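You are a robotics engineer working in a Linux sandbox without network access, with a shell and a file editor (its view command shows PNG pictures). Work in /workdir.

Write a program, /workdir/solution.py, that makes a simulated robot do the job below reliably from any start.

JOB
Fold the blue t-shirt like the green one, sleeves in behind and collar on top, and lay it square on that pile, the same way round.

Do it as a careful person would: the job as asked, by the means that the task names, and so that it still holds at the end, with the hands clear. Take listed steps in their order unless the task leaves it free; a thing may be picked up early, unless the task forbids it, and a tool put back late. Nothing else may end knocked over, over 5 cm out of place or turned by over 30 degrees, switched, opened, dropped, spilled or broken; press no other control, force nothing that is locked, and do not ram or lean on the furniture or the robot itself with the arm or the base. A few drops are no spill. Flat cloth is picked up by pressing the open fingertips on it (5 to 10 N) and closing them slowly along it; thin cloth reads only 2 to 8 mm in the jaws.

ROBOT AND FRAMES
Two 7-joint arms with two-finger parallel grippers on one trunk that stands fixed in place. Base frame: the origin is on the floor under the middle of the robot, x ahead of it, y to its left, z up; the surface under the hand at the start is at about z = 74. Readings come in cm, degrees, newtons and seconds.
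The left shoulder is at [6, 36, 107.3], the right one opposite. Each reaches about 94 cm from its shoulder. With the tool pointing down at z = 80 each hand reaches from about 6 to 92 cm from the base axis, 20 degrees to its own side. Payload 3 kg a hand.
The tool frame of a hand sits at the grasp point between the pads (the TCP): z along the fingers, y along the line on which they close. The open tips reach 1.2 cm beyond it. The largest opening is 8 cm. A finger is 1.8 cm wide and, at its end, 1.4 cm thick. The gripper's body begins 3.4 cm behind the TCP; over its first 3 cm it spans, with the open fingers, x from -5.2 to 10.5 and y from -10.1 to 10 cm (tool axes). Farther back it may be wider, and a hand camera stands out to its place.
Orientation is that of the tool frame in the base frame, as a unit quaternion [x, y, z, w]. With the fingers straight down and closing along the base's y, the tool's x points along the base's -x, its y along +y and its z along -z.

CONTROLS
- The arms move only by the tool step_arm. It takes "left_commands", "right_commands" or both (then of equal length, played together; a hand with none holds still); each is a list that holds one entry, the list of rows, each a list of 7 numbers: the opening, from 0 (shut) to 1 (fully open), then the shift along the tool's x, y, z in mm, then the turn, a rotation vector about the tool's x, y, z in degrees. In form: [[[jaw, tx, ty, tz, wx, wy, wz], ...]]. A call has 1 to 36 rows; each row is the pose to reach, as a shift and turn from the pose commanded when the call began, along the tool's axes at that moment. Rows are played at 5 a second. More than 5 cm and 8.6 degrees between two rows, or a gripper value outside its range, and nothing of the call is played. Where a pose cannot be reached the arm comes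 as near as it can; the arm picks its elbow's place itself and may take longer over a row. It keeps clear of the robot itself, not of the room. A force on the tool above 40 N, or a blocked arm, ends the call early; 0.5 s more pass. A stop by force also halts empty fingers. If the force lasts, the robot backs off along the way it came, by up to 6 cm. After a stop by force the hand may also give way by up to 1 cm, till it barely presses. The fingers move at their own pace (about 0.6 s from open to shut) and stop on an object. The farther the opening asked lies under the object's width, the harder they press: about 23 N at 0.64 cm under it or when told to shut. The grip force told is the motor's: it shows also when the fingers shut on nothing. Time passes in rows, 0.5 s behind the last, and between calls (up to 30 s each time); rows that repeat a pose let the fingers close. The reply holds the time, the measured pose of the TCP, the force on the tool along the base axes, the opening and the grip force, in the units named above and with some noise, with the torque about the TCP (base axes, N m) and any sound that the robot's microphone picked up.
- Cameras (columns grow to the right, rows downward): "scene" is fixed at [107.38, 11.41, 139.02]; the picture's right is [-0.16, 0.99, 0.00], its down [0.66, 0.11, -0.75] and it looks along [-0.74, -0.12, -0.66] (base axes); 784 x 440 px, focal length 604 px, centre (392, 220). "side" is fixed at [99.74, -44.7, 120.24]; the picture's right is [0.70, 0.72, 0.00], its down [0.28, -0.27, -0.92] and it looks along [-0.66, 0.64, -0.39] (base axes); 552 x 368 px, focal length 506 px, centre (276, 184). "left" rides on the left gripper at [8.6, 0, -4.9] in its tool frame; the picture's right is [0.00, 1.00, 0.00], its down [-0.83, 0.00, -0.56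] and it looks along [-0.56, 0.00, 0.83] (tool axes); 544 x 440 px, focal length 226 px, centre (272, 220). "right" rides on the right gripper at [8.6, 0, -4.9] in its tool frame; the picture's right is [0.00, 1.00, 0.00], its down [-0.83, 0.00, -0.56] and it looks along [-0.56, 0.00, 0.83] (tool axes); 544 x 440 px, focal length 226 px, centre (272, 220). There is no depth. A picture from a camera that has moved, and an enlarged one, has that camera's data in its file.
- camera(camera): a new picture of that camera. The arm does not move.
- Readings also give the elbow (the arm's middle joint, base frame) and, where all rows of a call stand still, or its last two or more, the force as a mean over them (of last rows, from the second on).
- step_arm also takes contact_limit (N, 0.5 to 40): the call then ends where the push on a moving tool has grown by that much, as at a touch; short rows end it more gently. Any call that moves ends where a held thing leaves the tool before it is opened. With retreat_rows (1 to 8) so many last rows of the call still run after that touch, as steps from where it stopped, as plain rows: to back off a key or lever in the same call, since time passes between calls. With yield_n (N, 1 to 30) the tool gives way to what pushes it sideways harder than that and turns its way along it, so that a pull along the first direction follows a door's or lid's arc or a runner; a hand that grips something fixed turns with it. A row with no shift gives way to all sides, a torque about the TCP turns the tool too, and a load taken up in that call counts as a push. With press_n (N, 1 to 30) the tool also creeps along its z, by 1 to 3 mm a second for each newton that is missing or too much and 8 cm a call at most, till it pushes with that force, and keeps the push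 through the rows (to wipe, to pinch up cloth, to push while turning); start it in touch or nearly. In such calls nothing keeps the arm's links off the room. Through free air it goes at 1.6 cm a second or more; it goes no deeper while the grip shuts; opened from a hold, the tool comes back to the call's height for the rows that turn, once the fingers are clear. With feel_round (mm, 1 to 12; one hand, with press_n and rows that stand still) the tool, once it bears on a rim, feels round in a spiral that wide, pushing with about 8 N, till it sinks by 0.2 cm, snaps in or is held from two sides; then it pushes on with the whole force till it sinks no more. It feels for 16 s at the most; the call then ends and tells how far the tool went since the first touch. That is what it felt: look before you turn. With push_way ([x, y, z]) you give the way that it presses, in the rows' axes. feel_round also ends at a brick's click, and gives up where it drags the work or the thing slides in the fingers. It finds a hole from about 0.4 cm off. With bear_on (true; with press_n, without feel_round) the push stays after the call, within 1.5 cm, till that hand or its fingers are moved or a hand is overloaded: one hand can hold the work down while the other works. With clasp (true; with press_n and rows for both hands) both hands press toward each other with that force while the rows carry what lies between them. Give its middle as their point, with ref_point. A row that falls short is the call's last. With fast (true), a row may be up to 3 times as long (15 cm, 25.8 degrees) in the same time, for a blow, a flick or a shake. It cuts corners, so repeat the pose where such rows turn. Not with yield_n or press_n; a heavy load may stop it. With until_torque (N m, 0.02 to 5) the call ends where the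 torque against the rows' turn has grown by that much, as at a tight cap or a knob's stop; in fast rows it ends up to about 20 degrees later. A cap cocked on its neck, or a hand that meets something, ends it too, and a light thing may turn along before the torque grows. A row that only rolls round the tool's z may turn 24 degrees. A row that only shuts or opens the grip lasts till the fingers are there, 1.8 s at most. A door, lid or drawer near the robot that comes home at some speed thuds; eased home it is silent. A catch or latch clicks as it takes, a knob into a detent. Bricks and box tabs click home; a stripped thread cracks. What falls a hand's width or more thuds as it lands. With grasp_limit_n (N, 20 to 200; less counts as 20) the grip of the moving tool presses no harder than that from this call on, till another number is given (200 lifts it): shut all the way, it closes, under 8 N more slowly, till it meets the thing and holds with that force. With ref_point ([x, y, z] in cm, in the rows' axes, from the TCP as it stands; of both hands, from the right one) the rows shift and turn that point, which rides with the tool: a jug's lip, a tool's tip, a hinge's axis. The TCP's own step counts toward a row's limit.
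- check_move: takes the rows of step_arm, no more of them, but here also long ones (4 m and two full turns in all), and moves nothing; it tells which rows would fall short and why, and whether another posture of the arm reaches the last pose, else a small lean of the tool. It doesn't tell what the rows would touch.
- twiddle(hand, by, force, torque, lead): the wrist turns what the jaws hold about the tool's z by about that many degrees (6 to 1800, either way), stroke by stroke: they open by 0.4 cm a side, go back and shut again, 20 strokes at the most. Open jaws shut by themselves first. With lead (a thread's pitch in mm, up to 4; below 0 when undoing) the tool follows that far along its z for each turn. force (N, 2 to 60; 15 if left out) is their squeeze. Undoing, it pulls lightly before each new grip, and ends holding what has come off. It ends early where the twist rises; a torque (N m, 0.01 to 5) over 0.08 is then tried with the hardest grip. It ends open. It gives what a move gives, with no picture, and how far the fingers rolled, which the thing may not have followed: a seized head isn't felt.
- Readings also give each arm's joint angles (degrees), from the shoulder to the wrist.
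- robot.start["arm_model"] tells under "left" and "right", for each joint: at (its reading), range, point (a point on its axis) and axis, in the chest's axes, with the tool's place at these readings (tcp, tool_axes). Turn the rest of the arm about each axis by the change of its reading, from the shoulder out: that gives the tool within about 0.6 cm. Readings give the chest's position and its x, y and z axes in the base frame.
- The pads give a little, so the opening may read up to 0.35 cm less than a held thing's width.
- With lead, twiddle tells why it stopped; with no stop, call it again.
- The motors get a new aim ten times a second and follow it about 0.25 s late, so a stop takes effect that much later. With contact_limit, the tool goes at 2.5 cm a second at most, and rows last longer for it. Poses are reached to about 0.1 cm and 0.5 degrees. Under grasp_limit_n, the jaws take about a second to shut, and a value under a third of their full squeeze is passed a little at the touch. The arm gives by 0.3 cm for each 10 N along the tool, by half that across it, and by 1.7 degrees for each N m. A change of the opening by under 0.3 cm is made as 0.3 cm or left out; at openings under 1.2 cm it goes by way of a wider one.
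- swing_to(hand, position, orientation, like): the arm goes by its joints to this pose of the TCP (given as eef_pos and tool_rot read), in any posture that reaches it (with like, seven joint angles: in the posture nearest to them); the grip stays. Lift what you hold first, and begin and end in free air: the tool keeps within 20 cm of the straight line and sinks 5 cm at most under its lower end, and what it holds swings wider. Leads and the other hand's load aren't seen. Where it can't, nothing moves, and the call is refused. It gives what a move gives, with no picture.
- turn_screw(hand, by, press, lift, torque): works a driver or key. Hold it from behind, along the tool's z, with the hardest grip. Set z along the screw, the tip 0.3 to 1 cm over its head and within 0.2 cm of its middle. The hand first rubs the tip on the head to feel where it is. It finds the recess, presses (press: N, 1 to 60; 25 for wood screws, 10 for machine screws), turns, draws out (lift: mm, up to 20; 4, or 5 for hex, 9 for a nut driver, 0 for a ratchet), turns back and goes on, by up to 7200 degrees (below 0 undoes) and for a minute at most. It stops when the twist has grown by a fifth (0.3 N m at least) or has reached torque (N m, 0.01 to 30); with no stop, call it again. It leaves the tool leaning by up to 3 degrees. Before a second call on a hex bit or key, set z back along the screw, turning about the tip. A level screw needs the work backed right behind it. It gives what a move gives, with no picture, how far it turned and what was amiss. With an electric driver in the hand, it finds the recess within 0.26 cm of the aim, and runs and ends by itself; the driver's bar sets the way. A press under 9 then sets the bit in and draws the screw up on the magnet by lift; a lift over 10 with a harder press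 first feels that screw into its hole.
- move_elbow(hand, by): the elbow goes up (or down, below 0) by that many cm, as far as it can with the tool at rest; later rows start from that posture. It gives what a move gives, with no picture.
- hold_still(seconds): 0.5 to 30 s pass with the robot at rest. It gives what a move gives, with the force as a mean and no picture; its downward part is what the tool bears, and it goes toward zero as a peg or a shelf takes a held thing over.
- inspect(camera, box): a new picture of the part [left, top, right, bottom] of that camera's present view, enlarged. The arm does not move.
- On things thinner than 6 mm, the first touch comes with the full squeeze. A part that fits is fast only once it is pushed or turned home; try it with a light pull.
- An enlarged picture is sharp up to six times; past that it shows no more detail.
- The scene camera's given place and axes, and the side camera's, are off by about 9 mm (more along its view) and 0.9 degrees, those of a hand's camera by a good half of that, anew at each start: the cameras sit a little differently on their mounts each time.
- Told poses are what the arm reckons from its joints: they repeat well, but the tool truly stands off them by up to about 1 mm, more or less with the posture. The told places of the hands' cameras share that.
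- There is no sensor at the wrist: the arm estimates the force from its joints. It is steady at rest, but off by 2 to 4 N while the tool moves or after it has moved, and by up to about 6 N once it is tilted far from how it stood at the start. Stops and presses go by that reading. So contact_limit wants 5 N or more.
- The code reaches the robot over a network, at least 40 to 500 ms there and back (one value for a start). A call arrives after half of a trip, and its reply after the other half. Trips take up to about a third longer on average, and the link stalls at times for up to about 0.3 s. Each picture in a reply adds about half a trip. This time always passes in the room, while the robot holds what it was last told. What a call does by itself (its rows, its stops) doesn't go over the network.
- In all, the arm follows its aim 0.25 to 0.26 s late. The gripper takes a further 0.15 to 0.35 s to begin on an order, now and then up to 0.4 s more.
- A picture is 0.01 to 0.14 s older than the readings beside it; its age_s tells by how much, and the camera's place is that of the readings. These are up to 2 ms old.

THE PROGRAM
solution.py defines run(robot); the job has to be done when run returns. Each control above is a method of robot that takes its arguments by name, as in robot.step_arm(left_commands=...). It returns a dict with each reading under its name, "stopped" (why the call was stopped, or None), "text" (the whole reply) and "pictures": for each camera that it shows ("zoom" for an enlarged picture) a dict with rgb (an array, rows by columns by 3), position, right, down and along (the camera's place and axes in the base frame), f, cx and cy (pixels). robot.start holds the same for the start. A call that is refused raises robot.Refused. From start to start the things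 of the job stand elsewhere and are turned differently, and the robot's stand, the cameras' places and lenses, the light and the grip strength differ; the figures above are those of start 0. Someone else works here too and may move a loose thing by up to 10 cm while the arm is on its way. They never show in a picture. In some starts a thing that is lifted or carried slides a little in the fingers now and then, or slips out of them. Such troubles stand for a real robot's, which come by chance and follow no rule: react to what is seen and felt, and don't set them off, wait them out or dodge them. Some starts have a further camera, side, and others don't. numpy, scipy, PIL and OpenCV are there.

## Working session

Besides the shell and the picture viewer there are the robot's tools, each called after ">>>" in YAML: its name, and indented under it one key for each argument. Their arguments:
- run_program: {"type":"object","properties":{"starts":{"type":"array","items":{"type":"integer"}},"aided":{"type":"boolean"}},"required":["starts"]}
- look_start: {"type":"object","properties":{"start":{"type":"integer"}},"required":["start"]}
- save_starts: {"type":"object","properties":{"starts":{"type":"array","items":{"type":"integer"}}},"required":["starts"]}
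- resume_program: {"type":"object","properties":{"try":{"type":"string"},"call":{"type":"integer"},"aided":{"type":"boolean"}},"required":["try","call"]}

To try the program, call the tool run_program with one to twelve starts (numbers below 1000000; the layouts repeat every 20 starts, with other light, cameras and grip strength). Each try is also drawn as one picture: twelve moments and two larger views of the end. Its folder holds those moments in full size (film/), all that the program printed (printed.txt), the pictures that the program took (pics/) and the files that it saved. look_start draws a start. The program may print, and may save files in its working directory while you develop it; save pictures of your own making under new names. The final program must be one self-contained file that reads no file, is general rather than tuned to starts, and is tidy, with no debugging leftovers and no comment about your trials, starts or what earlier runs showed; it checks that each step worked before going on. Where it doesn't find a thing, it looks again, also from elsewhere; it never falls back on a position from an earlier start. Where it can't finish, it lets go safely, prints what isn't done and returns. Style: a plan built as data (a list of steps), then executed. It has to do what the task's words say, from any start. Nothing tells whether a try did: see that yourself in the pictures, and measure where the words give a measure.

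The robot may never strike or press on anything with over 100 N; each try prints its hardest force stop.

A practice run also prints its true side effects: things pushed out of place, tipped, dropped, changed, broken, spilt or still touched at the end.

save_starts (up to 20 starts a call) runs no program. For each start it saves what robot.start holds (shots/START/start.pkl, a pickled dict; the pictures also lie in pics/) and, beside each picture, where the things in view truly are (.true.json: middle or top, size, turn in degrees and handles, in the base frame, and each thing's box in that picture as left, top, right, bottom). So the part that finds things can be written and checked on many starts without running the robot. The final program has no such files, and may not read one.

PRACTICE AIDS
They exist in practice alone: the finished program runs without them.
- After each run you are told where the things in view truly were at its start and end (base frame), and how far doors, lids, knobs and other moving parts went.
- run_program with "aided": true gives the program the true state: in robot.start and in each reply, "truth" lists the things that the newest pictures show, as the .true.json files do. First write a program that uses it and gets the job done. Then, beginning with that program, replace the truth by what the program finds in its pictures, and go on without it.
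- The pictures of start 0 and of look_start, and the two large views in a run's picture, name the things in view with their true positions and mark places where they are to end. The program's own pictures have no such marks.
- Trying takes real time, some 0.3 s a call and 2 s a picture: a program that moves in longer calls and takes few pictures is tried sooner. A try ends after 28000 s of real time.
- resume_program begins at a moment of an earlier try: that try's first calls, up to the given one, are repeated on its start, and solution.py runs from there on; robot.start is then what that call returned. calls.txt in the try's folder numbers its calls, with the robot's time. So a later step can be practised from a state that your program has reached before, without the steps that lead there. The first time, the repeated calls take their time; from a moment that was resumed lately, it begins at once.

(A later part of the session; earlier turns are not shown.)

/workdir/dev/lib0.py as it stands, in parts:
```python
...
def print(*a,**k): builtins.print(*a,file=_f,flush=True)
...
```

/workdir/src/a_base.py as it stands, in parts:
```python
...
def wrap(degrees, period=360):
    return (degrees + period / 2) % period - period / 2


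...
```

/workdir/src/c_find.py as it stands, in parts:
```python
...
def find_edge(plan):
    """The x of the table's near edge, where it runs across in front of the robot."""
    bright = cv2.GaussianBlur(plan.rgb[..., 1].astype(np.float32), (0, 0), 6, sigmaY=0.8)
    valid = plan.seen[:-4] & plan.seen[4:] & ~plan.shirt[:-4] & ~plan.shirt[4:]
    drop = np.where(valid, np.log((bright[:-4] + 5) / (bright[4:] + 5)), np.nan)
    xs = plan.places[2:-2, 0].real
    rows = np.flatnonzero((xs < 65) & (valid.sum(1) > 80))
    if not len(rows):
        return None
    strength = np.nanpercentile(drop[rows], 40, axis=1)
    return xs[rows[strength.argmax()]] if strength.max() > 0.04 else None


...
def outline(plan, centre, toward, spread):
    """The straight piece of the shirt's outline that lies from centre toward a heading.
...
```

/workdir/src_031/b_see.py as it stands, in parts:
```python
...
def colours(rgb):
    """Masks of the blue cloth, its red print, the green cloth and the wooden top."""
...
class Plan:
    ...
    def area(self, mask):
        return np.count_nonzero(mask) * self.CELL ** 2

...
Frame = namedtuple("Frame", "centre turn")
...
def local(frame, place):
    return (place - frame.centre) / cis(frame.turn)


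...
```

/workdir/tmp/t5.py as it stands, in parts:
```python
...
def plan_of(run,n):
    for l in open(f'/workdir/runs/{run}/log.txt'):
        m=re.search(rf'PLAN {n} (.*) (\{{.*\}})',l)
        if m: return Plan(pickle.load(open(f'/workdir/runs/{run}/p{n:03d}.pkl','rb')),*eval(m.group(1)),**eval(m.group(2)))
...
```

```bash
cd /workdir; python tmp/sum.py 033; cat tmp/t5.py; cat tmp/v.py; ls runs | tail; ls runs/033* | head -30; nproc
```

```text
033_start20 >14 tl.64 >40 tl.45 >37 tl.39 >43 tr.28 [fit7 0.75] FAIL(an upper corner is covered) [fit8 0.74] ->2 @1364 FAIL(an upper corner is covered) ->1 @1387
    >26 tl.62 >31 tl.42 >39 tl.39 >38 tl.53 >35 tl.36 >40 tr.28 [fit17 1.38] FAIL(the shirt does not lie flat enough to tell its corners) ->1 @2718
    >22 tl.42 >38 tl.00 tl.36 >40 tl.00 tl.39 >40 tl.31 >46 tr.39 [fit25 0.6] Sl.31/r.39 [hem26+] Ml.39/r.42 [body27+] Hl.39/r.36 [half28-] FAIL(the shirt is not folded in half neatly) [body29-] FAIL(the shirt does not lie flat with its print up) ->1 @4194
    >20 tl.50 >42 tl.39 >41 tl.70 tl.48 >42 tr.22 [fit38 0.83] Sl.42/r.36 [hem39-] FAIL(the shirt's lower half does not lie flat) [fit40 1.54] FAIL(the shirt does not lie flat enough to tell its corners) ->1 @5078
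    >25 tl.34 >40 tl.39 >43 tr.50 [fit46 0.76] Sl.53/r.56 [hem47+] Ml.34/r.39 [ 6025] Traceback (most r [ 6025] END
033_start21 >14 tl.34 >41 tl.39 >36 tl.66 tl.43 >33 tl.48 >38 tl.36 >40 tl.39 >39 tl.39 FAIL(the shirt stays tangled) ->1 @2088
    >22 tl.52 >38 tl.49 >34 tl.29 >45 tr.42 [fit19 0.69] Sl.32/r.27 [hem20+] Ml.39/r.41 [body21+] Hl.43/r.41 [half22-] FAIL(the shirt is not folded in half neatly) [body23-] FAIL(the shirt does not lie flat with its print up) ->1 @3393
    >22 tl.52 >40 tl.41 >37 tl.38 >42 tr.42 [fit30 1.05] Sl.41/r.36 [hem31+] Ml.39/r.38 TOWARD [body32+] Hl.38/r.36 [half33+] [half35+] Pl.36/r.56 Pl.78 [neat37 ['its front is off the middle']] FAIL(the shirt does not lie neatly on the pile: its front is off the middle) [half38-] FAIL(the shirt is not folded in half neatly) clear_piler.78 ->1 @4967
    >12 tl.78 >25 tl.46 >42 tl.38 >39 tl.36 >39 tl.41 >40 tl.41 >43 tr.29 [ 6003] Traceback (most r [ 6003] END
033_start22 >14 tl.36 >40 tl.39 >45 tr.42 [fit6 0.71] Sl.39/r.27 [hem7+] Ml.41/r.39 [body8+] Hl.41/r.42 [half9-] FAIL(the shirt is not folded in half neatly) [body10-] FAIL(the shirt does not lie flat with its print up) ->1 @1767
    >22 tl.36 >38 tl.34 >44 tr.39 [fit16 0.58] Sl.41/r.46 [hem17+] Ml.32/r.34 [body18-] FAIL(the shirt does not lie flat with its print up) [hem19+] ->3 @2762 Ml.34/r.43 TOWARD [body20-] FAIL(the shirt does not lie flat with its print up) ->1 @2950
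    >21 tl.45 >42 tl.48 >35 tl.46 >40 tl.27 >44 tr.62 [fit28 1.15] Sl.45/r.17 [hem29-] FAIL(the shirt's lower half does not lie flat) [fit30 1.16] ->2 @4034 FAIL(an upper corner is covered) ->1 @4049
    >23 tl.49 >40 tl.45 >40 tl.22 >45 tr.41 [fit37 0.56] Sl.41/r.45 [hem38+] Ml.39/r.39 TOWARD [body39+] Hl.36/r.41 [half40+] [half42+] Pl.48/r.69 Pl.74 [neat44 []] [ 5445] END
033_start23 >14 tl.40 >40 tl.20 >43 tr.34 [fit6 0.58] Sl.41/r.40 [hem7+] Ml.38/r.38 [body8+] Hl.43/r.38 [half9-] FAIL(the shirt is not folded in half neatly) [body10-] FAIL(the shirt does not lie flat with its print up) ->1 @1779
    >21 tl.59 >37 tl.50 >38 tl.38 >37 tl.50 >34 tl.59 tl.50 >38 tl.61 tl.54 >27 tl.43 FAIL(the shirt stays tangled) ->1 @3336
    >20 tl.43 >40 tl.40 >38 tl.41 >43 tr.41 [fit31 0.55] Sl.38/r.38 [hem32+] Ml.34/r.40 [body33-] FAIL(the shirt does not lie flat with its print up) [hem34+] ->3 @4397 Ml.41/r.41 TOWARD [body35-] FAIL(the shirt does not lie flat with its print up) ->1 @4604
    >22 tl.41 >46 tr.43 [fit40 0.49] Sl.61/r.38 [hem41-] FAIL(the shirt's lower half does not lie flat) [fit42 0.97] ->2 @5063 FAIL(an upper corner is covered) ->1 @5078
    >24 tl.20 >33 tl.83 tl.41 >36 tl.40 >44 tr.34 [fit51 0.59] Sl.47/r.36 [hem52+] [ 6009] Traceback (most r [ 6009] END
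033_start24 >14 tl.39 >40 tl.30 >45 tr.41 [fit6 0.77] Sl.39/r.30 [hem7+] Ml.39/r.41 [body8+] Hl.41/r.44 [half9-] FAIL(the shirt is not folded in half neatly) [body10-] FAIL(the shirt does not lie flat with its print up) ->1 @1746
    >22 tl.76 >39 tl.46 >39 tl.48 >35 tl.41 >46 tr.44 [fit18 0.38] Sl.39/r.39 [hem19+] Ml.41/r.41 [body20+] Hl.41/r.44 [half21-] FAIL(the shirt is not folded in half neatly) [body22-] FAIL(the shirt does not lie flat with its print up) ->1 @3331
    >22 tl.48 >41 tl.46 >43 tr.32 [fit28 1.15] FAIL(an upper corner is covered) [fit29 1.17] ->2 @3873 FAIL(an upper corner is covered) ->1 @3892
    >25 tl.23 >35 tl.30 >38 tl.44 >38 tl.69 tl.76 tl.39 >37 tl.64 tl.62 tl.69 >35 tl.44 >43 tr.39 [fit43 0.6] Sl.39/r.41 [hem44+] Ml.46/r.44 [body45+] Hl.39/r.39 [half46-] FAIL(the shirt is not folded in half neatly) [body47-] FAIL(the shirt does not lie flat with its print up) ->1 @5670
    >20 tl.71 >41 tl.35 >41 [ 6007] Traceback (most r [ 6007] END
033_start25 >14 tl.69 >37 tl.32 >44 tr.36 [fit6 0.62] Sl.42/r.41 [hem7+] Ml.41/r.36 [body8-] FAIL(the shirt does not lie flat with its print up) [hem9+] ->3 @1616 Ml.36/r.34 TOWARD FAIL(the blue shirt is not to be seen) FAIL(the blue shirt is not to be seen) [ 1942] END
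033_start26 >14 tl.64 >40 tl.42 >47 tr.42 [fit6 0.41] Sl.37/r.40 [hem7+] Ml.42/r.40 [body8+] Hl.44/r.37 [half9-] FAIL(the shirt is not folded in half neatly) [body10-] FAIL(the shirt does not lie flat with its print up) ->1 @1829
    >22 tl.42 >44 tr.42 [fit15 1.31] FAIL(the shirt does not lie flat enough to tell its corners) ->1 @2203
    >26 tl.64 >45 tr.42 [fit20 1.51] FAIL(the shirt does not lie flat enough to tell its corners) ->1 @2654
    >26 tl.77 >41 tl.22 >45 tr.40 [fit26 1.59] FAIL(the shirt does not lie flat enough to tell its corners) ->1 @3307
    >26 tl.42 >40 tl.33 >45 tr.42 [fit32 1.01] Sl.33/r.40 [hem33+] Ml.37/r.42 [body34-] FAIL(the shirt does not lie flat with its print up) [hem35+] ->3 @4083 Ml.48/r.44 [body36+] Hl.37/r.37 [half37-] FAIL(the shirt is not folded in half neatly) [body38-] FAIL(the shirt does not lie flat with its print up) ->1 @4351
    >21 tl.48 >42 tl.40 >40 tl.40 >40 tl.75 tl.44 >39 tl.64 tl.44 FAIL(the arm was stopped: stopped in row 2 (left hand): the force on the to) ->1 @5392
    >24 tl.42 >36 tl.68 tl.48 >43 tr.31 [ 6012] Traceback (most r [ 6012] END
033_start29 >14 tl.48 >31 tl.17 >45 tr.51 [fit6 0.21] Sl.34/r.44 [hem7+] Ml.41/r.34 [body8+] Hl.37/r.34 [half9-] FAIL(the shirt is not folded in half neatly) [body10-] FAIL(the shirt does not lie flat with its print up) ->1 @1718
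    >21 tl.48 >40 tl.00 tl.31 >42 tr.27 [fit16 1.2] FAIL(an upper corner is covered) [fit17 1.19] ->2 @2376 FAIL(an upper corner is covered) ->1 @2395
    >25 tl.48 >39 tl.31 >39 tl.27 >41 tl.41 >38 tl.41 >37 tl.37 >40 tr.44 [fit27 0.63] FAIL(an upper corner is covered) [fit28 0.64] ->2 @3618 FAIL(an upper corner is covered) ->1 @3637
    >24 tl.00 tl.37 >46 tr.37 [fit33 0.35] Sl.37/r.37 [hem34+] Ml.48/r.37 [body35+] Hl.27/r.37 [half36-] FAIL(the shirt is not folded in half neatly) [body37-] FAIL(the shirt does not lie flat with its print up) ->1 @4445
    >19 tl.41 >41 tl.24 >46 tr.41 [fit43 0.75] Sl.37/r.51 [hem44+] Ml.37/r.37 [body45-] FAIL(the shirt does not lie flat with its print up) [hem46+] ->3 @5226 Ml.34/r.48 TOWARD [body47-] FAIL(the shirt does not lie flat with its print up) ->1 @5459
    >22 tl.00 tl.00 tl.00 FAIL(the fingers did not catch the cloth) ->1 @5558
    >23 tl.00 tl.00 tl.00 FAIL(the fingers did not catch the cloth) ->1 @5643
    >23 tl.00 tl.00 tl.00 FAIL(the fingers did not catch the cloth) ->1 @5740
    >22 tl.00 tl.00 tl.00 FAIL(the fingers did not catch the cloth) ->1 @5858
    >22 tl.00 tl.00 tl.34 [ 6003] Traceback (most r [ 6003] END
033_start30 >14 tl.43 >24 tl.38 >42 tl.45 >43 tr.85 [fit7 0.86] Sl.40/r.40 [hem8+] Ml.40/r.39 TOWARD [body9+] Hl.33/r.38 [half10+] [half12+] Pl.49/r.70 FAIL(a hand fell short of its pose) FAIL(a hand fell short of its pose) [half14-] FAIL(the shirt is not folded in half neatly) ->1 @2327
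    >12 tl.63 >21 tl.51 >43 tr.39 [fit20 1.68] FAIL(the shirt does not lie flat enough to tell its corners) ->1 @2923
    >25 tl.70 >41 tl.46 >41 tl.46 >34 tl.39 >40 tl.87 tl.43 >43 tr.36 [fit30 0.68] Sl.34/r.38 [hem31+] Ml.40/r.38 TOWARD [body32+] Hl.39/r.39 [half33+] [half35+] Pl.40/r.58 FAIL(a hand fell short of its pose) FAIL(a hand fell short of its pose) [half37-] FAIL(the shirt is not folded in half neatly) ->1 @4667
    >10 tl.48 >33 tl.34 >40 tl.34 >44 tr.61 [fit44 0.99] Sl.63/r.39 [hem45-] FAIL(the shirt's lower half does not lie flat) [fit46 1.07] ->2 @5504 FAIL(an upper corner is covered) ->1 @5521
    >24 tl.85 >37 tl.32 >44 tr.70 [fit52 0.93] [ 6014] Traceback (most r [ 6014] END
033_start32 >14 tl.48 >37 tl.32 >39 tl.36 >40 tl.36 >46 tr.24 [fit8 0.6] Sl.44/r.40 [hem9+] Ml.42/r.38 [body10+] Hl.36/r.38 [half11-] FAIL(the shirt is not folded in half neatly) [body12-] FAIL(the shirt does not lie flat with its print up) ->1 @2213
    >22 tl.38 >40 tl.42 >44 tr.48 [fit18 0.67] Sl.64/r.60 [hem19-] FAIL(the shirt's lower half does not lie flat) [fit20 1.08] ->2 @2959 FAIL(an upper corner is covered) ->1 @2980
    >25 tl.62 >36 tl.42 >37 tl.64 tl.66 tl.40 >21 tl.80 tl.36 >36 tl.84 tl.48 >33 tl.68 tl.46 >36 tl.40 FAIL(the shirt stays tangled) ->1 @4675
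    >22 tl.42 >38 tl.60 tl.36 >46 tr.40 [fit48 0.33] Sl.40/r.40 [hem49+] Ml.40/r.40 [body50+] Hl.36/r.40 [half51+] [half53+] Pl.76/r.74 [ 6012] Traceback (most r [ 6012] END
033_start36 >14 tl.27 >37 tl.46 >35 tl.55 >35 tl.43 >35 tl.34 >42 tr.78 [fit9 1.18] Sl.29/r.41 [hem10-] FAIL(the shirt's lower half does not lie flat) [fit11 0.83] ->2 @2226 FAIL(an upper corner is covered) ->1 @2245
    >23 tl.39 >45 tr.48 [fit16 0.41] Sl.24/r.43 [hem17+] Ml.34/r.43 [body18-] FAIL(the shirt does not lie flat with its print up) [hem19+] ->3 @3047 Ml.42/r.62 [body20-] FAIL(the shirt does not lie flat with its print up) ->1 @3278
    >23 FAIL(the left hand finds no place to pinch) ->1 @3299
    >23 FAIL(the left hand finds no place to pinch) ->1 @3318
    >23 FAIL(the left hand finds no place to pinch) ->1 @3334
    >23 FAIL(the left hand finds no place to pinch) ->1 @3354
    >23 FAIL(the left hand finds no place to pinch) ->1 @3371
    >23 FAIL(the left hand finds no place to pinch) ->1 @3390
    >23 FAIL(the left hand finds no place to pinch) ->1 @3406
    >23 FAIL(the left hand finds no place to pinch) ->1 @3425
    >23 FAIL(the left hand finds no place to pinch) [ 3433] END
033_start39 >14 tl.65 >40 tl.38 >46 tr.49 [fit6 0.89] Sl.42/r.30 [hem7+] Ml.42/r.38 [body8-] FAIL(the shirt does not lie flat with its print up) [hem9+] ->3 @1589 Ml.30/r.38 TOWARD [body10-] FAIL(the shirt does not lie flat with its print up) ->1 @1892
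    >24 tl.00 tl.27 >45 tr.38 [fit15 0.57] Sl.38/r.38 [hem16+] Ml.42/r.42 TOWARD [body17+] Hl.42/r.30 [half18+] [half20+] Pl.61/r.65 [neat22 []] [ 3185] END
import sys,glob,pickle,re,numpy as np
exec(''.join(open(f).read() for f in sorted(glob.glob('/workdir/src/[a-f]_*.py'))))
def plan_of(run,n):
    for l in open(f'/workdir/runs/{run}/log.txt'):
        m=re.search(rf'PLAN {n} (.*) (\{{.*\}})',l)
        if m: return Plan(pickle.load(open(f'/workdir/runs/{run}/p{n:03d}.pkl','rb')),*eval(m.group(1)),**eval(m.group(2)))
if __name__=='__main__':
  for s,ns in {0:[7,9,11],2:[7,9],3:[7,12],4:[7,13],5:[9],6:[7,13],9:[9],10:[8,9],12:[8],19:[7,11]}.items():
    for n in ns:
        p=plan_of(f'031_start{s}',n); e=56 if s in(3,10) else 51
        h=find_hem(p,e,0); print(s,n,round(p.area(p.shirt)),h and (np.round(h.centre,1),round(h.turn,1)), h and np.count_nonzero(local(h, p.places[p.print]).real < 27))
  for r,n,pile in (('031_start5',13,Frame(66.26-16.8j,-1)),('031_start12',13,Frame(71.38-22.3j,-1))):
    p=plan_of(r,n); p=Plan(p.picture,pile.centre,PILE_TOP+1.5,(20,22)); print(fold_faults(p,pile),fit_box(p.places[p.shirt],0))
import sys,cv2,numpy as np
# v.py ncol scale files...
n=int(sys.argv[1]); sc=float(sys.argv[2]); ims=[]
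for f in sys.argv[3:]:
    a=cv2.imread(f)
    if a is None: print('missing',f); continue
    a=cv2.resize(a,None,fx=sc,fy=sc,interpolation=cv2.INTER_CUBIC if sc>1 else cv2.INTER_AREA)
    cv2.putText(a,'/'.join(f.split('/')[-2:]),(3,14),0,0.45,(0,255,255),1); ims.append(a)
H=max(a.shape[0] for a in ims); W=max(a.shape[1] for a in ims)
m=np.zeros((H*((len(ims)+n-1)//n),W*n,3),np.uint8)
for i,a in enumerate(ims): m[i//n*H:i//n*H+a.shape[0],i%n*W:i%n*W+a.shape[1]]=a
cv2.imwrite('/workdir/tmp/v.jpg',m,[1,88]); print(m.shape)
033_start22
033_start23
033_start24
033_start25
033_start26
033_start29
033_start30
033_start32
033_start36
033_start39
runs/033_start20:
calls.txt
film
film.png
log.txt
p001.pkl
p002.pkl
p003.pkl
p004.pkl
p005.pkl
p006.pkl
p007.pkl
p008.pkl
p009.pkl
p010.pkl
p011.pkl
p012.pkl
p013.pkl
p014.pkl
p015.pkl
p016.pkl
p017.pkl
p018.pkl
p019.pkl
p020.pkl
p021.pkl
p022.pkl
p023.pkl
p024.pkl
p025.pkl
2
```

```bash
cd /workdir; cat > tmp/t6.py <<'E'
exec(open('/workdir/tmp/t5.py').read().split("if __name__")[0])
for s,n in [(22,9),(23,9),(24,9),(26,9),(29,9),(32,11),(20,28),(21,22),(24,21),(24,46),(26,37),(29,36),(32,51),(22,40),(30,10),(21,33),(39,18)]:
    p=plan_of(f'033_start{s}',n)
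    turn=0 if (s,n) in [(22,40),(30,10),(21,33),(39,18)] else -180
    fold,stray=outline(p,p.places[p.print].mean(),turn+180,12)
    frame=Frame(fold.centre,turn+wrap(fold.turn-180-turn))
    L=local(frame,p.places[p.shirt]); P=local(frame,p.places[p.print])
    print(s,n,'print',round(p.area(p.print)),'stray',round(stray,2),'fr',np.round(frame.centre,1),round(frame.turn,1),'len',np.percentile(L.real,99.9).round(1),'print',np.percentile(P.real,[0.5,99.5]).round(1),P.imag.mean().round(1))
E
python tmp/t6.py; python tmp/v.py 4 1.2 runs/033_start22/plan009.png runs/033_start23/plan009.png runs/033_start24/plan009.png runs/033_start26/plan009.png runs/033_start29/plan009.png runs/033_start32/plan011.png runs/033_start32/plan051.png runs/033_start22/plan040.png runs/033_start30/plan010.png runs/033_start21/plan033.png runs/033_start39/plan018.png runs/033_start20/plan028.png
```

```text
(792, 1440, 3)/workdir/tmp/t6.py:5: RuntimeWarning: Mean of empty slice.
  fold,stray=outline(p,p.places[p.print].mean(),turn+180,12)
numpy/_core/_methods.py:144: RuntimeWarning: invalid value encountered in scalar divide
  ret = ret.dtype.type(ret / rcount)
Traceback (most recent call last):
  File "/workdir/tmp/t6.py", line 8, in <module>
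    print(s,n,'print',round(p.area(p.print)),'stray',round(stray,2),'fr',np.round(frame.centre,1),round(frame.turn,1),'len',np.percentile(L.real,99.9).round(1),'print',np.percentile(P.real,[0.5,99.5]).round(1),P.imag.mean().round(1))
                                                                                                                                                                        ~~~~~~~~~~~~~^^^^^^^^^^^^^^^^^^^
IndexError: index -1 is out of bounds for axis 0 with size 0
```

View /workdir/tmp/v.jpg

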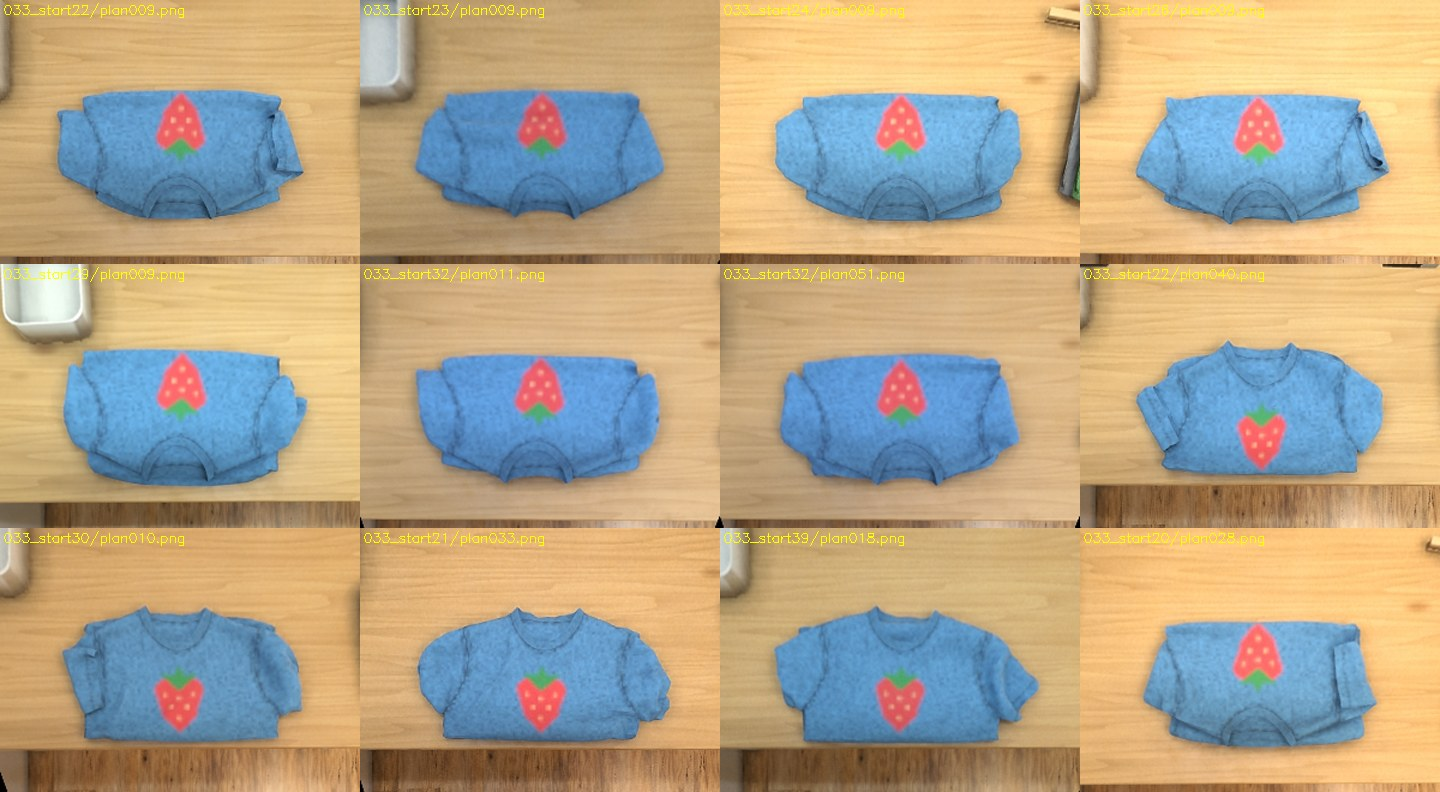

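```bash
cd /workdir; cat > tmp/t7.py <<'E'
exec(open('/workdir/tmp/t5.py').read().split("if __name__")[0])
import glob,os
for s in (20,21,22,23,24,25,26,29,30,32,36,39):
    log=open(f'/workdir/runs/033_start{s}/log.txt').read()
    ns=[int(os.path.basename(f)[3:6]) for f in sorted(glob.glob(f'/workdir/runs/033_start{s}/see*.png'))]
    for n in ns[:6]:
        rgb=cv2.imread(f'/workdir/runs/033_start{s}/plan{n:03d}.png')[:,:,::-1]
        r,g,b=np.moveaxis(cv2.GaussianBlur(rgb,(0,0),0.7).astype(np.float32)+4,-1,0)
        m=colours(rgb)
        tol=(r>1.22*g)&(b>0.88*g)&(r>90)&(r>1.12*b)
        tol=ndimage.binary_opening(tol,np.ones((3,3)))
        w=m['wood']&(r>120)
        print(s,n,'old',m['print'].sum()*.04//1,'new',tol.sum()*.04//1,'blobs',ndimage.label(tol)[1],'wood r/g',np.percentile((r/g)[w],[1,50,99]).round(2),'b/g',np.percentile((b/g)[w],[1,50,99]).round(2), 'print', (np.median(r[tol]),np.median(g[tol]),np.median(b[tol])) if tol.any() else '')
E
python tmp/t7.py | sed 's/np.float32//g'
```

```text
20 7 old 7.0 new 8.0 blobs 2 wood r/g [1.18 1.28 1.47] b/g [0.57 0.65 0.8 ] print ((226.0), (35.0), (41.0))
20 8 old 7.0 new 9.0 blobs 2 wood r/g [1.17 1.27 1.47] b/g [0.57 0.65 0.8 ] print ((226.0), (36.0), (42.0))
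20 17 old 0.0 new 0.0 blobs 0 wood r/g [1.18 1.27 1.47] b/g [0.57 0.65 0.8 ] print 
20 25 old 27.0 new 30.0 blobs 3 wood r/g [1.13 1.25 1.48] b/g [0.57 0.65 0.81] print ((246.0), (108.0), (110.0))
20 26 old 6.0 new 7.0 blobs 2 wood r/g [1.17 1.28 1.48] b/g [0.57 0.65 0.81] print ((225.0), (33.0), (40.0))
20 27 old 38.0 new 40.0 blobs 1 wood r/g [1.15 1.27 1.49] b/g [0.57 0.65 0.81] print ((256.0), (119.0), (115.0))
21 19 old 48.0 new 53.0 blobs 3 wood r/g [1.16 1.27 1.4 ] b/g [0.62 0.68 0.85] print ((232.0), (94.0), (97.0))
21 20 old 6.0 new 7.0 blobs 2 wood r/g [1.16 1.27 1.4 ] b/g [0.62 0.68 0.85] print ((221.0), (28.0), (35.0))
21 21 old 41.0 new 43.0 blobs 1 wood r/g [1.16 1.27 1.41] b/g [0.62 0.68 0.85] print ((232.0), (93.0), (95.0))
21 22 old 43.0 new 45.0 blobs 1 wood r/g [1.2  1.26 1.37] b/g [0.64 0.68 0.79] print ((238.0), (96.0), (99.0))
21 23 old 42.0 new 47.0 blobs 1 wood r/g [1.17 1.27 1.42] b/g [0.62 0.68 0.85] print ((255.0), (105.5), (108.0))
21 30 old 8.0 new 9.0 blobs 2 wood r/g [1.16 1.27 1.4 ] b/g [0.62 0.68 0.85] print ((212.0), (32.0), (40.0))
22 6 old 6.0 new 7.0 blobs 2 wood r/g [1.13 1.21 1.38] b/g [0.62 0.69 0.82] print ((225.0), (33.5), (42.0))
22 7 old 6.0 new 7.0 blobs 2 wood r/g [1.13 1.21 1.38] b/g [0.62 0.69 0.82] print ((223.0), (32.0), (40.0))
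22 8 old 39.0 new 44.0 blobs 1 wood r/g [1.13 1.21 1.39] b/g [0.62 0.69 0.82] print ((250.0), (108.0), (110.0))
22 9 old 40.0 new 45.0 blobs 1 wood r/g [1.14 1.21 1.36] b/g [0.64 0.69 0.8 ] print ((241.0), (105.0), (107.0))
22 10 old 40.0 new 47.0 blobs 1 wood r/g [1.14 1.21 1.38] b/g [0.62 0.69 0.82] print ((255.0), (113.0), (115.0))
22 16 old 45.0 new 52.0 blobs 3 wood r/g [1.13 1.21 1.39] b/g [0.62 0.69 0.82] print ((249.0), (109.0), (112.0))
23 6 old 43.0 new 49.0 blobs 3 wood r/g [1.14 1.19 1.35] b/g [0.64 0.72 0.82] print ((234.0), (105.0), (111.0))
23 7 old 6.0 new 7.0 blobs 2 wood r/g [1.14 1.19 1.34] b/g [0.64 0.71 0.81] print ((221.0), (29.5), (39.0))
23 8 old 40.0 new 44.0 blobs 1 wood r/g [1.14 1.19 1.32] b/g [0.65 0.71 0.82] print ((220.0), (93.0), (99.0))
23 9 old 39.0 new 45.0 blobs 1 wood r/g [1.14 1.19 1.29] b/g [0.68 0.72 0.81] print ((217.0), (97.0), (104.0))
23 10 old 41.0 new 46.0 blobs 1 wood r/g [1.14 1.19 1.36] b/g [0.64 0.72 0.82] print ((240.0), (109.0), (116.0))
23 31 old 6.0 new 7.0 blobs 2 wood r/g [1.14 1.19 1.36] b/g [0.64 0.72 0.82] print ((225.0), (35.5), (47.0))
24 6 old 6.0 new 6.0 blobs 2 wood r/g [1.15 1.24 1.4 ] b/g [0.61 0.67 0.84] print ((222.0), (35.0), (43.0))
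24 7 old 6.0 new 7.0 blobs 2 wood r/g [1.15 1.24 1.39] b/g [0.61 0.67 0.85] print ((223.0), (32.0), (40.0))
24 8 old 38.0 new 42.0 blobs 1 wood r/g [1.14 1.24 1.4 ] b/g [0.61 0.66 0.85] print ((256.0), (115.0), (114.0))
24 9 old 37.0 new 44.0 blobs 1 wood r/g [1.14 1.22 1.41] b/g [0.62 0.67 0.78] print ((257.0), (122.0), (121.0))
24 10 old 40.0 new 45.0 blobs 1 wood r/g [1.15 1.24 1.39] b/g [0.61 0.66 0.85] print ((256.0), (117.0), (116.0))
24 18 old 44.0 new 50.0 blobs 3 wood r/g [1.14 1.24 1.4 ] b/g [0.61 0.67 0.85] print ((255.0), (117.0), (117.0))
25 6 old 7.0 new 7.0 blobs 2 wood r/g [1.16 1.23 1.46] b/g [0.62 0.71 0.84] print ((231.5), (32.0), (41.0))
25 7 old 6.0 new 7.0 blobs 3 wood r/g [1.16 1.23 1.44] b/g [0.63 0.71 0.85] print ((227.0), (37.0), (47.0))
25 8 old 0.0 new 0.0 blobs 0 wood r/g [1.15 1.23 1.39] b/g [0.66 0.7  0.85] print 
25 9 old 7.0 new 7.0 blobs 2 wood r/g [1.15 1.23 1.41] b/g [0.65 0.7  0.85] print ((230.0), (32.0), (40.0))
26 6 old 44.0 new 53.0 blobs 3 wood r/g [1.13 1.24 1.43] b/g [0.59 0.67 0.84] print ((255.0), (120.0), (120.0))
26 7 old 7.0 new 6.0 blobs 2 wood r/g [1.07 1.17 1.43] b/g [0.59 0.67 0.84] print ((228.0), (37.0), (45.0))
26 8 old 38.0 new 43.0 blobs 1 wood r/g [1.13 1.24 1.43] b/g [0.59 0.67 0.84] print ((256.0), (118.0), (118.0))
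26 9 old 36.0 new 45.0 blobs 1 wood r/g [1.1  1.2  1.43] b/g [0.6  0.68 0.8 ] print ((257.0), (129.0), (129.0))
26 10 old 37.0 new 47.0 blobs 1 wood r/g [1.13 1.23 1.43] b/g [0.59 0.67 0.83] print ((256.0), (126.0), (126.0))
26 15 old 0.0 new 0.0 blobs 0 wood r/g [1.06 1.19 1.43] b/g [0.59 0.68 0.83] print 
29 6 old 6.0 new 7.0 blobs 2 wood r/g [1.11 1.17 1.27] b/g [0.64 0.68 0.79] print ((225.0), (32.5), (41.0))
29 7 old 6.0 new 6.0 blobs 2 wood r/g [1.11 1.17 1.27] b/g [0.64 0.68 0.79] print ((220.0), (30.0), (38.0))
29 8 old 38.0 new 43.0 blobs 1 wood r/g [1.11 1.17 1.28] b/g [0.64 0.68 0.79] print ((228.0), (100.0), (103.0))
29 9 old 38.0 new 45.0 blobs 1 wood r/g [1.11 1.17 1.29] b/g [0.66 0.69 0.8 ] print ((257.0), (115.0), (118.0))
29 10 old 40.0 new 46.0 blobs 1 wood r/g [1.12 1.17 1.27] b/g [0.65 0.69 0.79] print ((235.0), (104.0), (107.0))
29 16 old 6.0 new 7.0 blobs 2 wood r/g [1.12 1.17 1.27] b/g [0.64 0.69 0.79] print ((228.0), (39.0), (48.0))
30 7 old 7.0 new 8.0 blobs 2 wood r/g [1.15 1.27 1.45] b/g [0.59 0.66 0.83] print ((224.0), (32.0), (40.0))
30 8 old 19.0 new 23.0 blobs 3 wood r/g [1.15 1.27 1.45] b/g [0.59 0.66 0.83] print ((219.0), (89.0), (92.0))
30 9 old 42.0 new 42.0 blobs 1 wood r/g [1.15 1.27 1.46] b/g [0.59 0.66 0.83] print ((239.0), (98.0), (96.0))
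30 10 old 41.0 new 41.0 blobs 1 wood r/g [1.17 1.27 1.49] b/g [0.57 0.66 0.81] print ((235.0), (96.0), (95.0))
30 12 old 40.0 new 41.0 blobs 1 wood r/g [1.17 1.27 1.5 ] b/g [0.56 0.66 0.81] print ((219.0), (90.0), (89.0))
30 14 old 28.0 new 32.0 blobs 1 wood r/g [1.19 1.26 1.49] b/g [0.57 0.67 0.79] print ((220.5), (98.0), (99.0))
32 8 old 45.0 new 50.0 blobs 4 wood r/g [1.15 1.19 1.34] b/g [0.69 0.75 0.85] print ((255.0), (112.0), (123.0))
32 9 old 6.0 new 6.0 blobs 2 wood r/g [1.15 1.19 1.34] b/g [0.69 0.75 0.85] print ((226.0), (36.0), (48.5))
32 10 old 39.0 new 44.0 blobs 1 wood r/g [1.15 1.19 1.34] b/g [0.69 0.74 0.85] print ((247.0), (108.0), (119.0))
32 11 old 40.0 new 45.0 blobs 1 wood r/g [1.15 1.19 1.31] b/g [0.71 0.75 0.83] print ((242.0), (105.0), (116.0))
32 12 old 38.0 new 46.0 blobs 1 wood r/g [1.15 1.19 1.34] b/g [0.69 0.75 0.85] print ((257.0), (120.0), (132.0))
32 18 old 6.0 new 6.0 blobs 2 wood r/g [1.15 1.19 1.33] b/g [0.69 0.75 0.85] print ((225.5), (35.0), (48.0))
36 9 old 31.0 new 34.0 blobs 3 wood r/g [1.14 1.23 1.41] b/g [0.62 0.7  0.84] print ((227.0), (93.0), (99.0))
36 10 old 0.0 new 0.0 blobs 0 wood r/g [1.14 1.23 1.41] b/g [0.62 0.7  0.84] print 
36 11 old 6.0 new 3.0 blobs 1 wood r/g [1.14 1.23 1.41] b/g [0.62 0.7  0.84] print ((210.0), (49.0), (60.5))
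36 16 old 6.0 new 4.0 blobs 2 wood r/g [1.15 1.23 1.41] b/g [0.62 0.7  0.84] print ((224.0), (36.0), (45.0))
36 17 old 6.0 new 7.0 blobs 2 wood r/g [1.14 1.23 1.41] b/g [0.61 0.7  0.84] print ((225.0), (35.0), (43.0))
36 18 old 39.0 new 44.0 blobs 1 wood r/g [1.14 1.23 1.41] b/g [0.62 0.7  0.85] print ((247.0), (109.0), (113.0))
39 6 old 7.0 new 8.0 blobs 2 wood r/g [1.13 1.19 1.34] b/g [0.63 0.7  0.8 ] print ((220.0), (29.0), (37.0))
39 7 old 6.0 new 7.0 blobs 2 wood r/g [1.13 1.19 1.36] b/g [0.62 0.7  0.81] print ((224.0), (34.0), (42.0))
39 8 old 0.0 new 0.0 blobs 0 wood r/g [1.13 1.19 1.31] b/g [0.63 0.69 0.8 ] print 
39 9 old 7.0 new 7.0 blobs 2 wood r/g [1.13 1.19 1.3 ] b/g [0.63 0.69 0.8 ] print ((222.0), (30.0), (40.0))
39 10 old 40.0 new 39.0 blobs 1 wood r/g [1.13 1.18 1.32] b/g [0.64 0.7  0.8 ] print ((202.0), (81.0), (80.0))
39 15 old 7.0 new 8.0 blobs 2 wood r/g [1.13 1.19 1.31] b/g [0.63 0.7  0.8 ] print ((222.0), (31.0), (40.0))
```

```bash
cd /workdir; R=runs/033_start; python tmp/v.py 6 0.8 ${R}22/plan017.png ${R}22/plan018.png ${R}22/plan020.png ${R}23/plan032.png ${R}23/plan033.png ${R}23/plan035.png ${R}25/plan007.png ${R}25/plan008.png ${R}26/plan033.png ${R}26/plan034.png ${R}26/plan036.png ${R}29/plan044.png ${R}29/plan045.png ${R}29/plan047.png ${R}36/plan017.png ${R}36/plan018.png ${R}36/plan020.png ${R}39/plan007.png ${R}39/plan008.png ${R}39/plan010.png ${R}39/plan016.png ${R}39/plan017.png ${R}30/plan008.png ${R}30/plan009.png
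```

```text
(832, 1920, 3)
```

View /workdir/tmp/v.jpg

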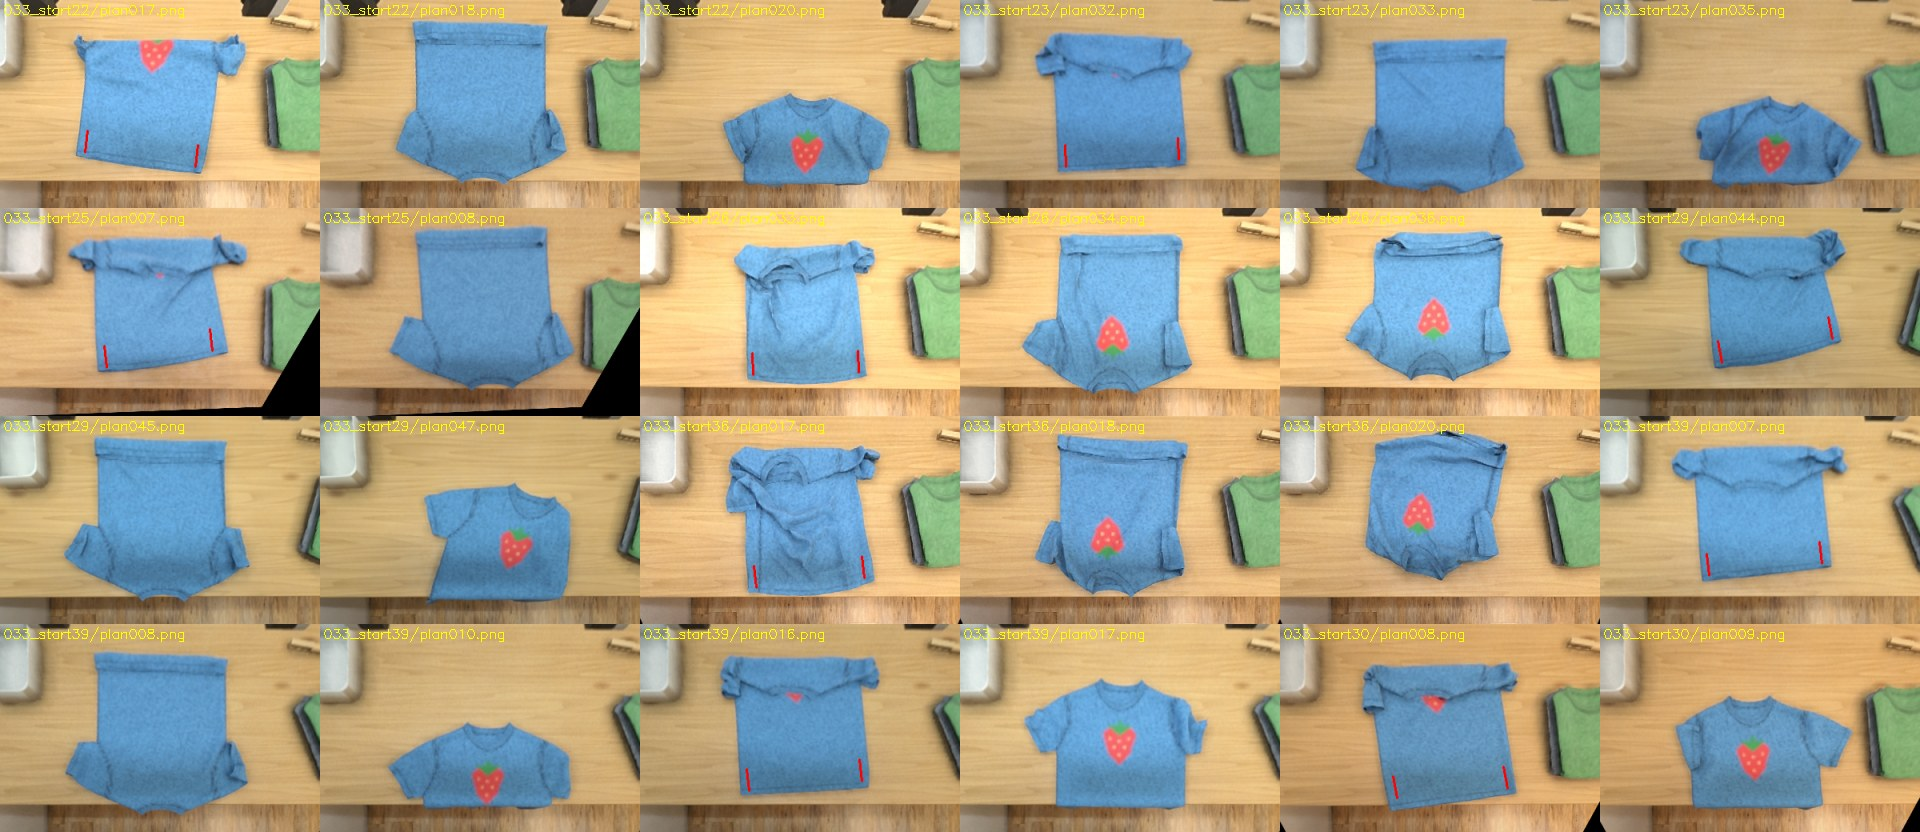

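```bash
cd /workdir; grep -h "SEE fit_lay" runs/033_start*/log.txt | head -3; for s in 20 21 22 23 24 25 26 29 30 32 36 39; do awk -v s=$s '/PLAN/{match($0,/PLAN [0-9]+/); n=substr($0,RSTART+5,RLENGTH-5)} /SEE fit_lay/{sub(/.*fit_lay/,""); print s"/"n, $0}' runs/033_start$s/log.txt; done; R=runs/033_start; python tmp/v.py 5 0.95 ${R}20/see007.png ${R}20/see017.png ${R}20/see038.png ${R}22/see028.png ${R}23/see040.png ${R}24/see028.png ${R}26/see015.png ${R}26/see020.png ${R}26/see026.png ${R}29/see016.png ${R}29/see027.png ${R}30/see020.png ${R}30/see044.png ${R}32/see018.png ${R}36/see009.png ${R}21/see030.png ${R}26/see032.png ${R}30/see007.png ${R}39/see006.png ${R}29/see006.png
```

```text
[ 1344] SEE fit_lay ((((82.2+3.5j) 171.6) ((57.5+9.8j) 144.9)) 0.75)
[ 1364] SEE fit_lay ((((82.2+3.6j) 171.7) ((57.5+9.8j) 144.9)) 0.74)
[ 2697] SEE fit_lay ((((41.7+5.2j) -12.3) ((62.8+1.7j) 174.1)) 1.38)
20/7  ((((82.2+3.5j) 171.6) ((57.5+9.8j) 144.9)) 0.75)
20/8  ((((82.2+3.6j) 171.7) ((57.5+9.8j) 144.9)) 0.74)
20/17  ((((41.7+5.2j) -12.3) ((62.8+1.7j) 174.1)) 1.38)
20/25  ((((98.6-16.3j) 139.9) ((85.9+0.5j) 4.2)) 0.6)
20/38  ((((102.9-14.9j) 146.4) ((85-2.4j) -0.44)) 0.83)
20/40  ((((78.5+26.3j) -109.9) ((69.6+1.6j) 160.0)) 1.54)
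20/46  ((((58.3-3.5j) 5.2) ((85.2-1.2j) 3.1)) 0.76)
21/19  ((((97.3+19.2j) -137.9) ((86+2.9j) 0.52)) 0.69)
21/30  ((((97.8-8.9j) 147.3) ((85.2+4.3j) 8.9)) 1.05)
22/6  ((((99.9+16.1j) -140.8) ((87-0.7j) -3.2)) 0.71)
22/16  ((((54.3+6.6j) -11.1) ((85.2+1.4j) -4.3)) 0.58)
22/28  ((((103.6+18j) -126.7) ((91.2-1.1j) 0.19)) 1.15)
22/30  ((((58.6+0.3j) -0.22) ((82.8-1.8j) -12.8)) 1.16)
22/37  ((((98+17j) -136.8) ((86-0.5j) 0.53)) 0.56)
23/6  ((((99.5+19.1j) -128.0) ((90.6-0.6j) 5.9)) 0.58)
23/31  ((((98.3-15.3j) 137.7) ((89.5+1.9j) 1.42)) 0.55)
23/40  ((((103-17j) 132.2) ((91.3+0.6j) 2.41)) 0.49)
23/42  ((((74.9-13j) 88.0) ((71.4+14j) 110.2)) 0.97)
23/51  ((((102.9-15.5j) 141.3) ((91+0.7j) 5.0)) 0.59)
24/6  ((((99+20.8j) -139.8) ((85+4.3j) 1.89)) 0.77)
24/18  ((((94.5+22.5j) -134.5) ((84.5+5j) 3.2)) 0.38)
24/28  ((((96.2-15.9j) 110.5) ((88.7+8.4j) 15.9)) 1.15)
24/29  ((((95.5-16.2j) 109.0) ((88.3+8.3j) 15.7)) 1.17)
24/43  ((((98.5-9j) 140.6) ((85.6+7j) 4.3)) 0.6)
25/6  ((((98.7+34.8j) -135.6) ((86.7+16.6j) 0.82)) 0.62)
26/6  ((((95.5-14j) 141.9) ((83.8+2j) 1.61)) 0.41)
26/15  ((((99.8+22.2j) -108.9) ((91.8-3.4j) -14.3)) 1.31)
26/20  ((((73.8-14.1j) 45.7) ((91.1-0.7j) 0.67)) 1.51)
26/26  ((((83.7+18j) -64.7) ((94.4-6j) 1.73)) 1.59)
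26/32  ((((101.5-16.8j) 125.5) ((89.5+5.9j) 18.4)) 1.01)
29/6  ((((54.9-6.2j) 3.9) ((87.4-4.3j) 1.15)) 0.21)
29/16  ((((87.1-28.6j) 88.7) ((87.7-4.9j) -1.35)) 1.2)
29/17  ((((87.1-28.4j) 88.2) ((88-5j) -2.25)) 1.19)
29/27  ((((84.6+21.7j) -87.6) ((86-1.8j) 3.7)) 0.63)
29/28  ((((84.7+21.6j) -88.2) ((86.1-1.8j) 3.6)) 0.64)
29/33  ((((101.4-16.8j) 143.5) ((87.8-1j) 4.8)) 0.35)
29/43  ((((99.8+14.2j) -130.8) ((87.2-4j) 7.1)) 0.75)
30/7  ((((109.6-7.9j) 151.8) ((90.8+4.1j) 2.69)) 0.86)
30/20  ((((100.8+21.8j) -105.6) ((94.1-2.1j) -15.5)) 1.68)
30/30  ((((107.2-11j) 142.0) ((93.5+5.4j) 6.1)) 0.68)
30/44  ((((108.6-9.3j) 147.7) ((91.1+2.9j) 0.73)) 0.99)
30/46  ((((63+11.7j) -14.6) ((92.7+5.5j) -9.8)) 1.07)
30/52  ((((105.4+19.7j) -132.1) ((91+3j) -3.5)) 0.93)
32/8  ((((94.2-11.9j) 139.5) ((83.2+5.5j) 2.75)) 0.6)
32/18  ((((39.2+5.1j) 6.8) ((63+16.4j) 117.4)) 0.67)
32/20  ((((76.8-15.4j) 101.4) ((70.8+11.4j) 120.9)) 1.08)
32/48  ((((95+21.1j) -133.4) ((85.3+3.4j) 5.0)) 0.33)
36/9  ((((101.4-27.5j) 125.7) ((90.5-9.5j) -3.7)) 1.18)
36/11  ((((85.2-8.6j) -163.5) ((61-18j) -141.2)) 0.83)
36/16  ((((99.4-24.9j) 136.3) ((86.9-7.9j) -2.9)) 0.41)
39/6  ((((97.7+15.9j) -141.0) ((82.3+0.1j) 2.0)) 0.89)
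39/15  ((((102.6-15j) 149.1) ((85.2-2.1j) 0.81)) 0.57)
(988, 1900, 3)
```

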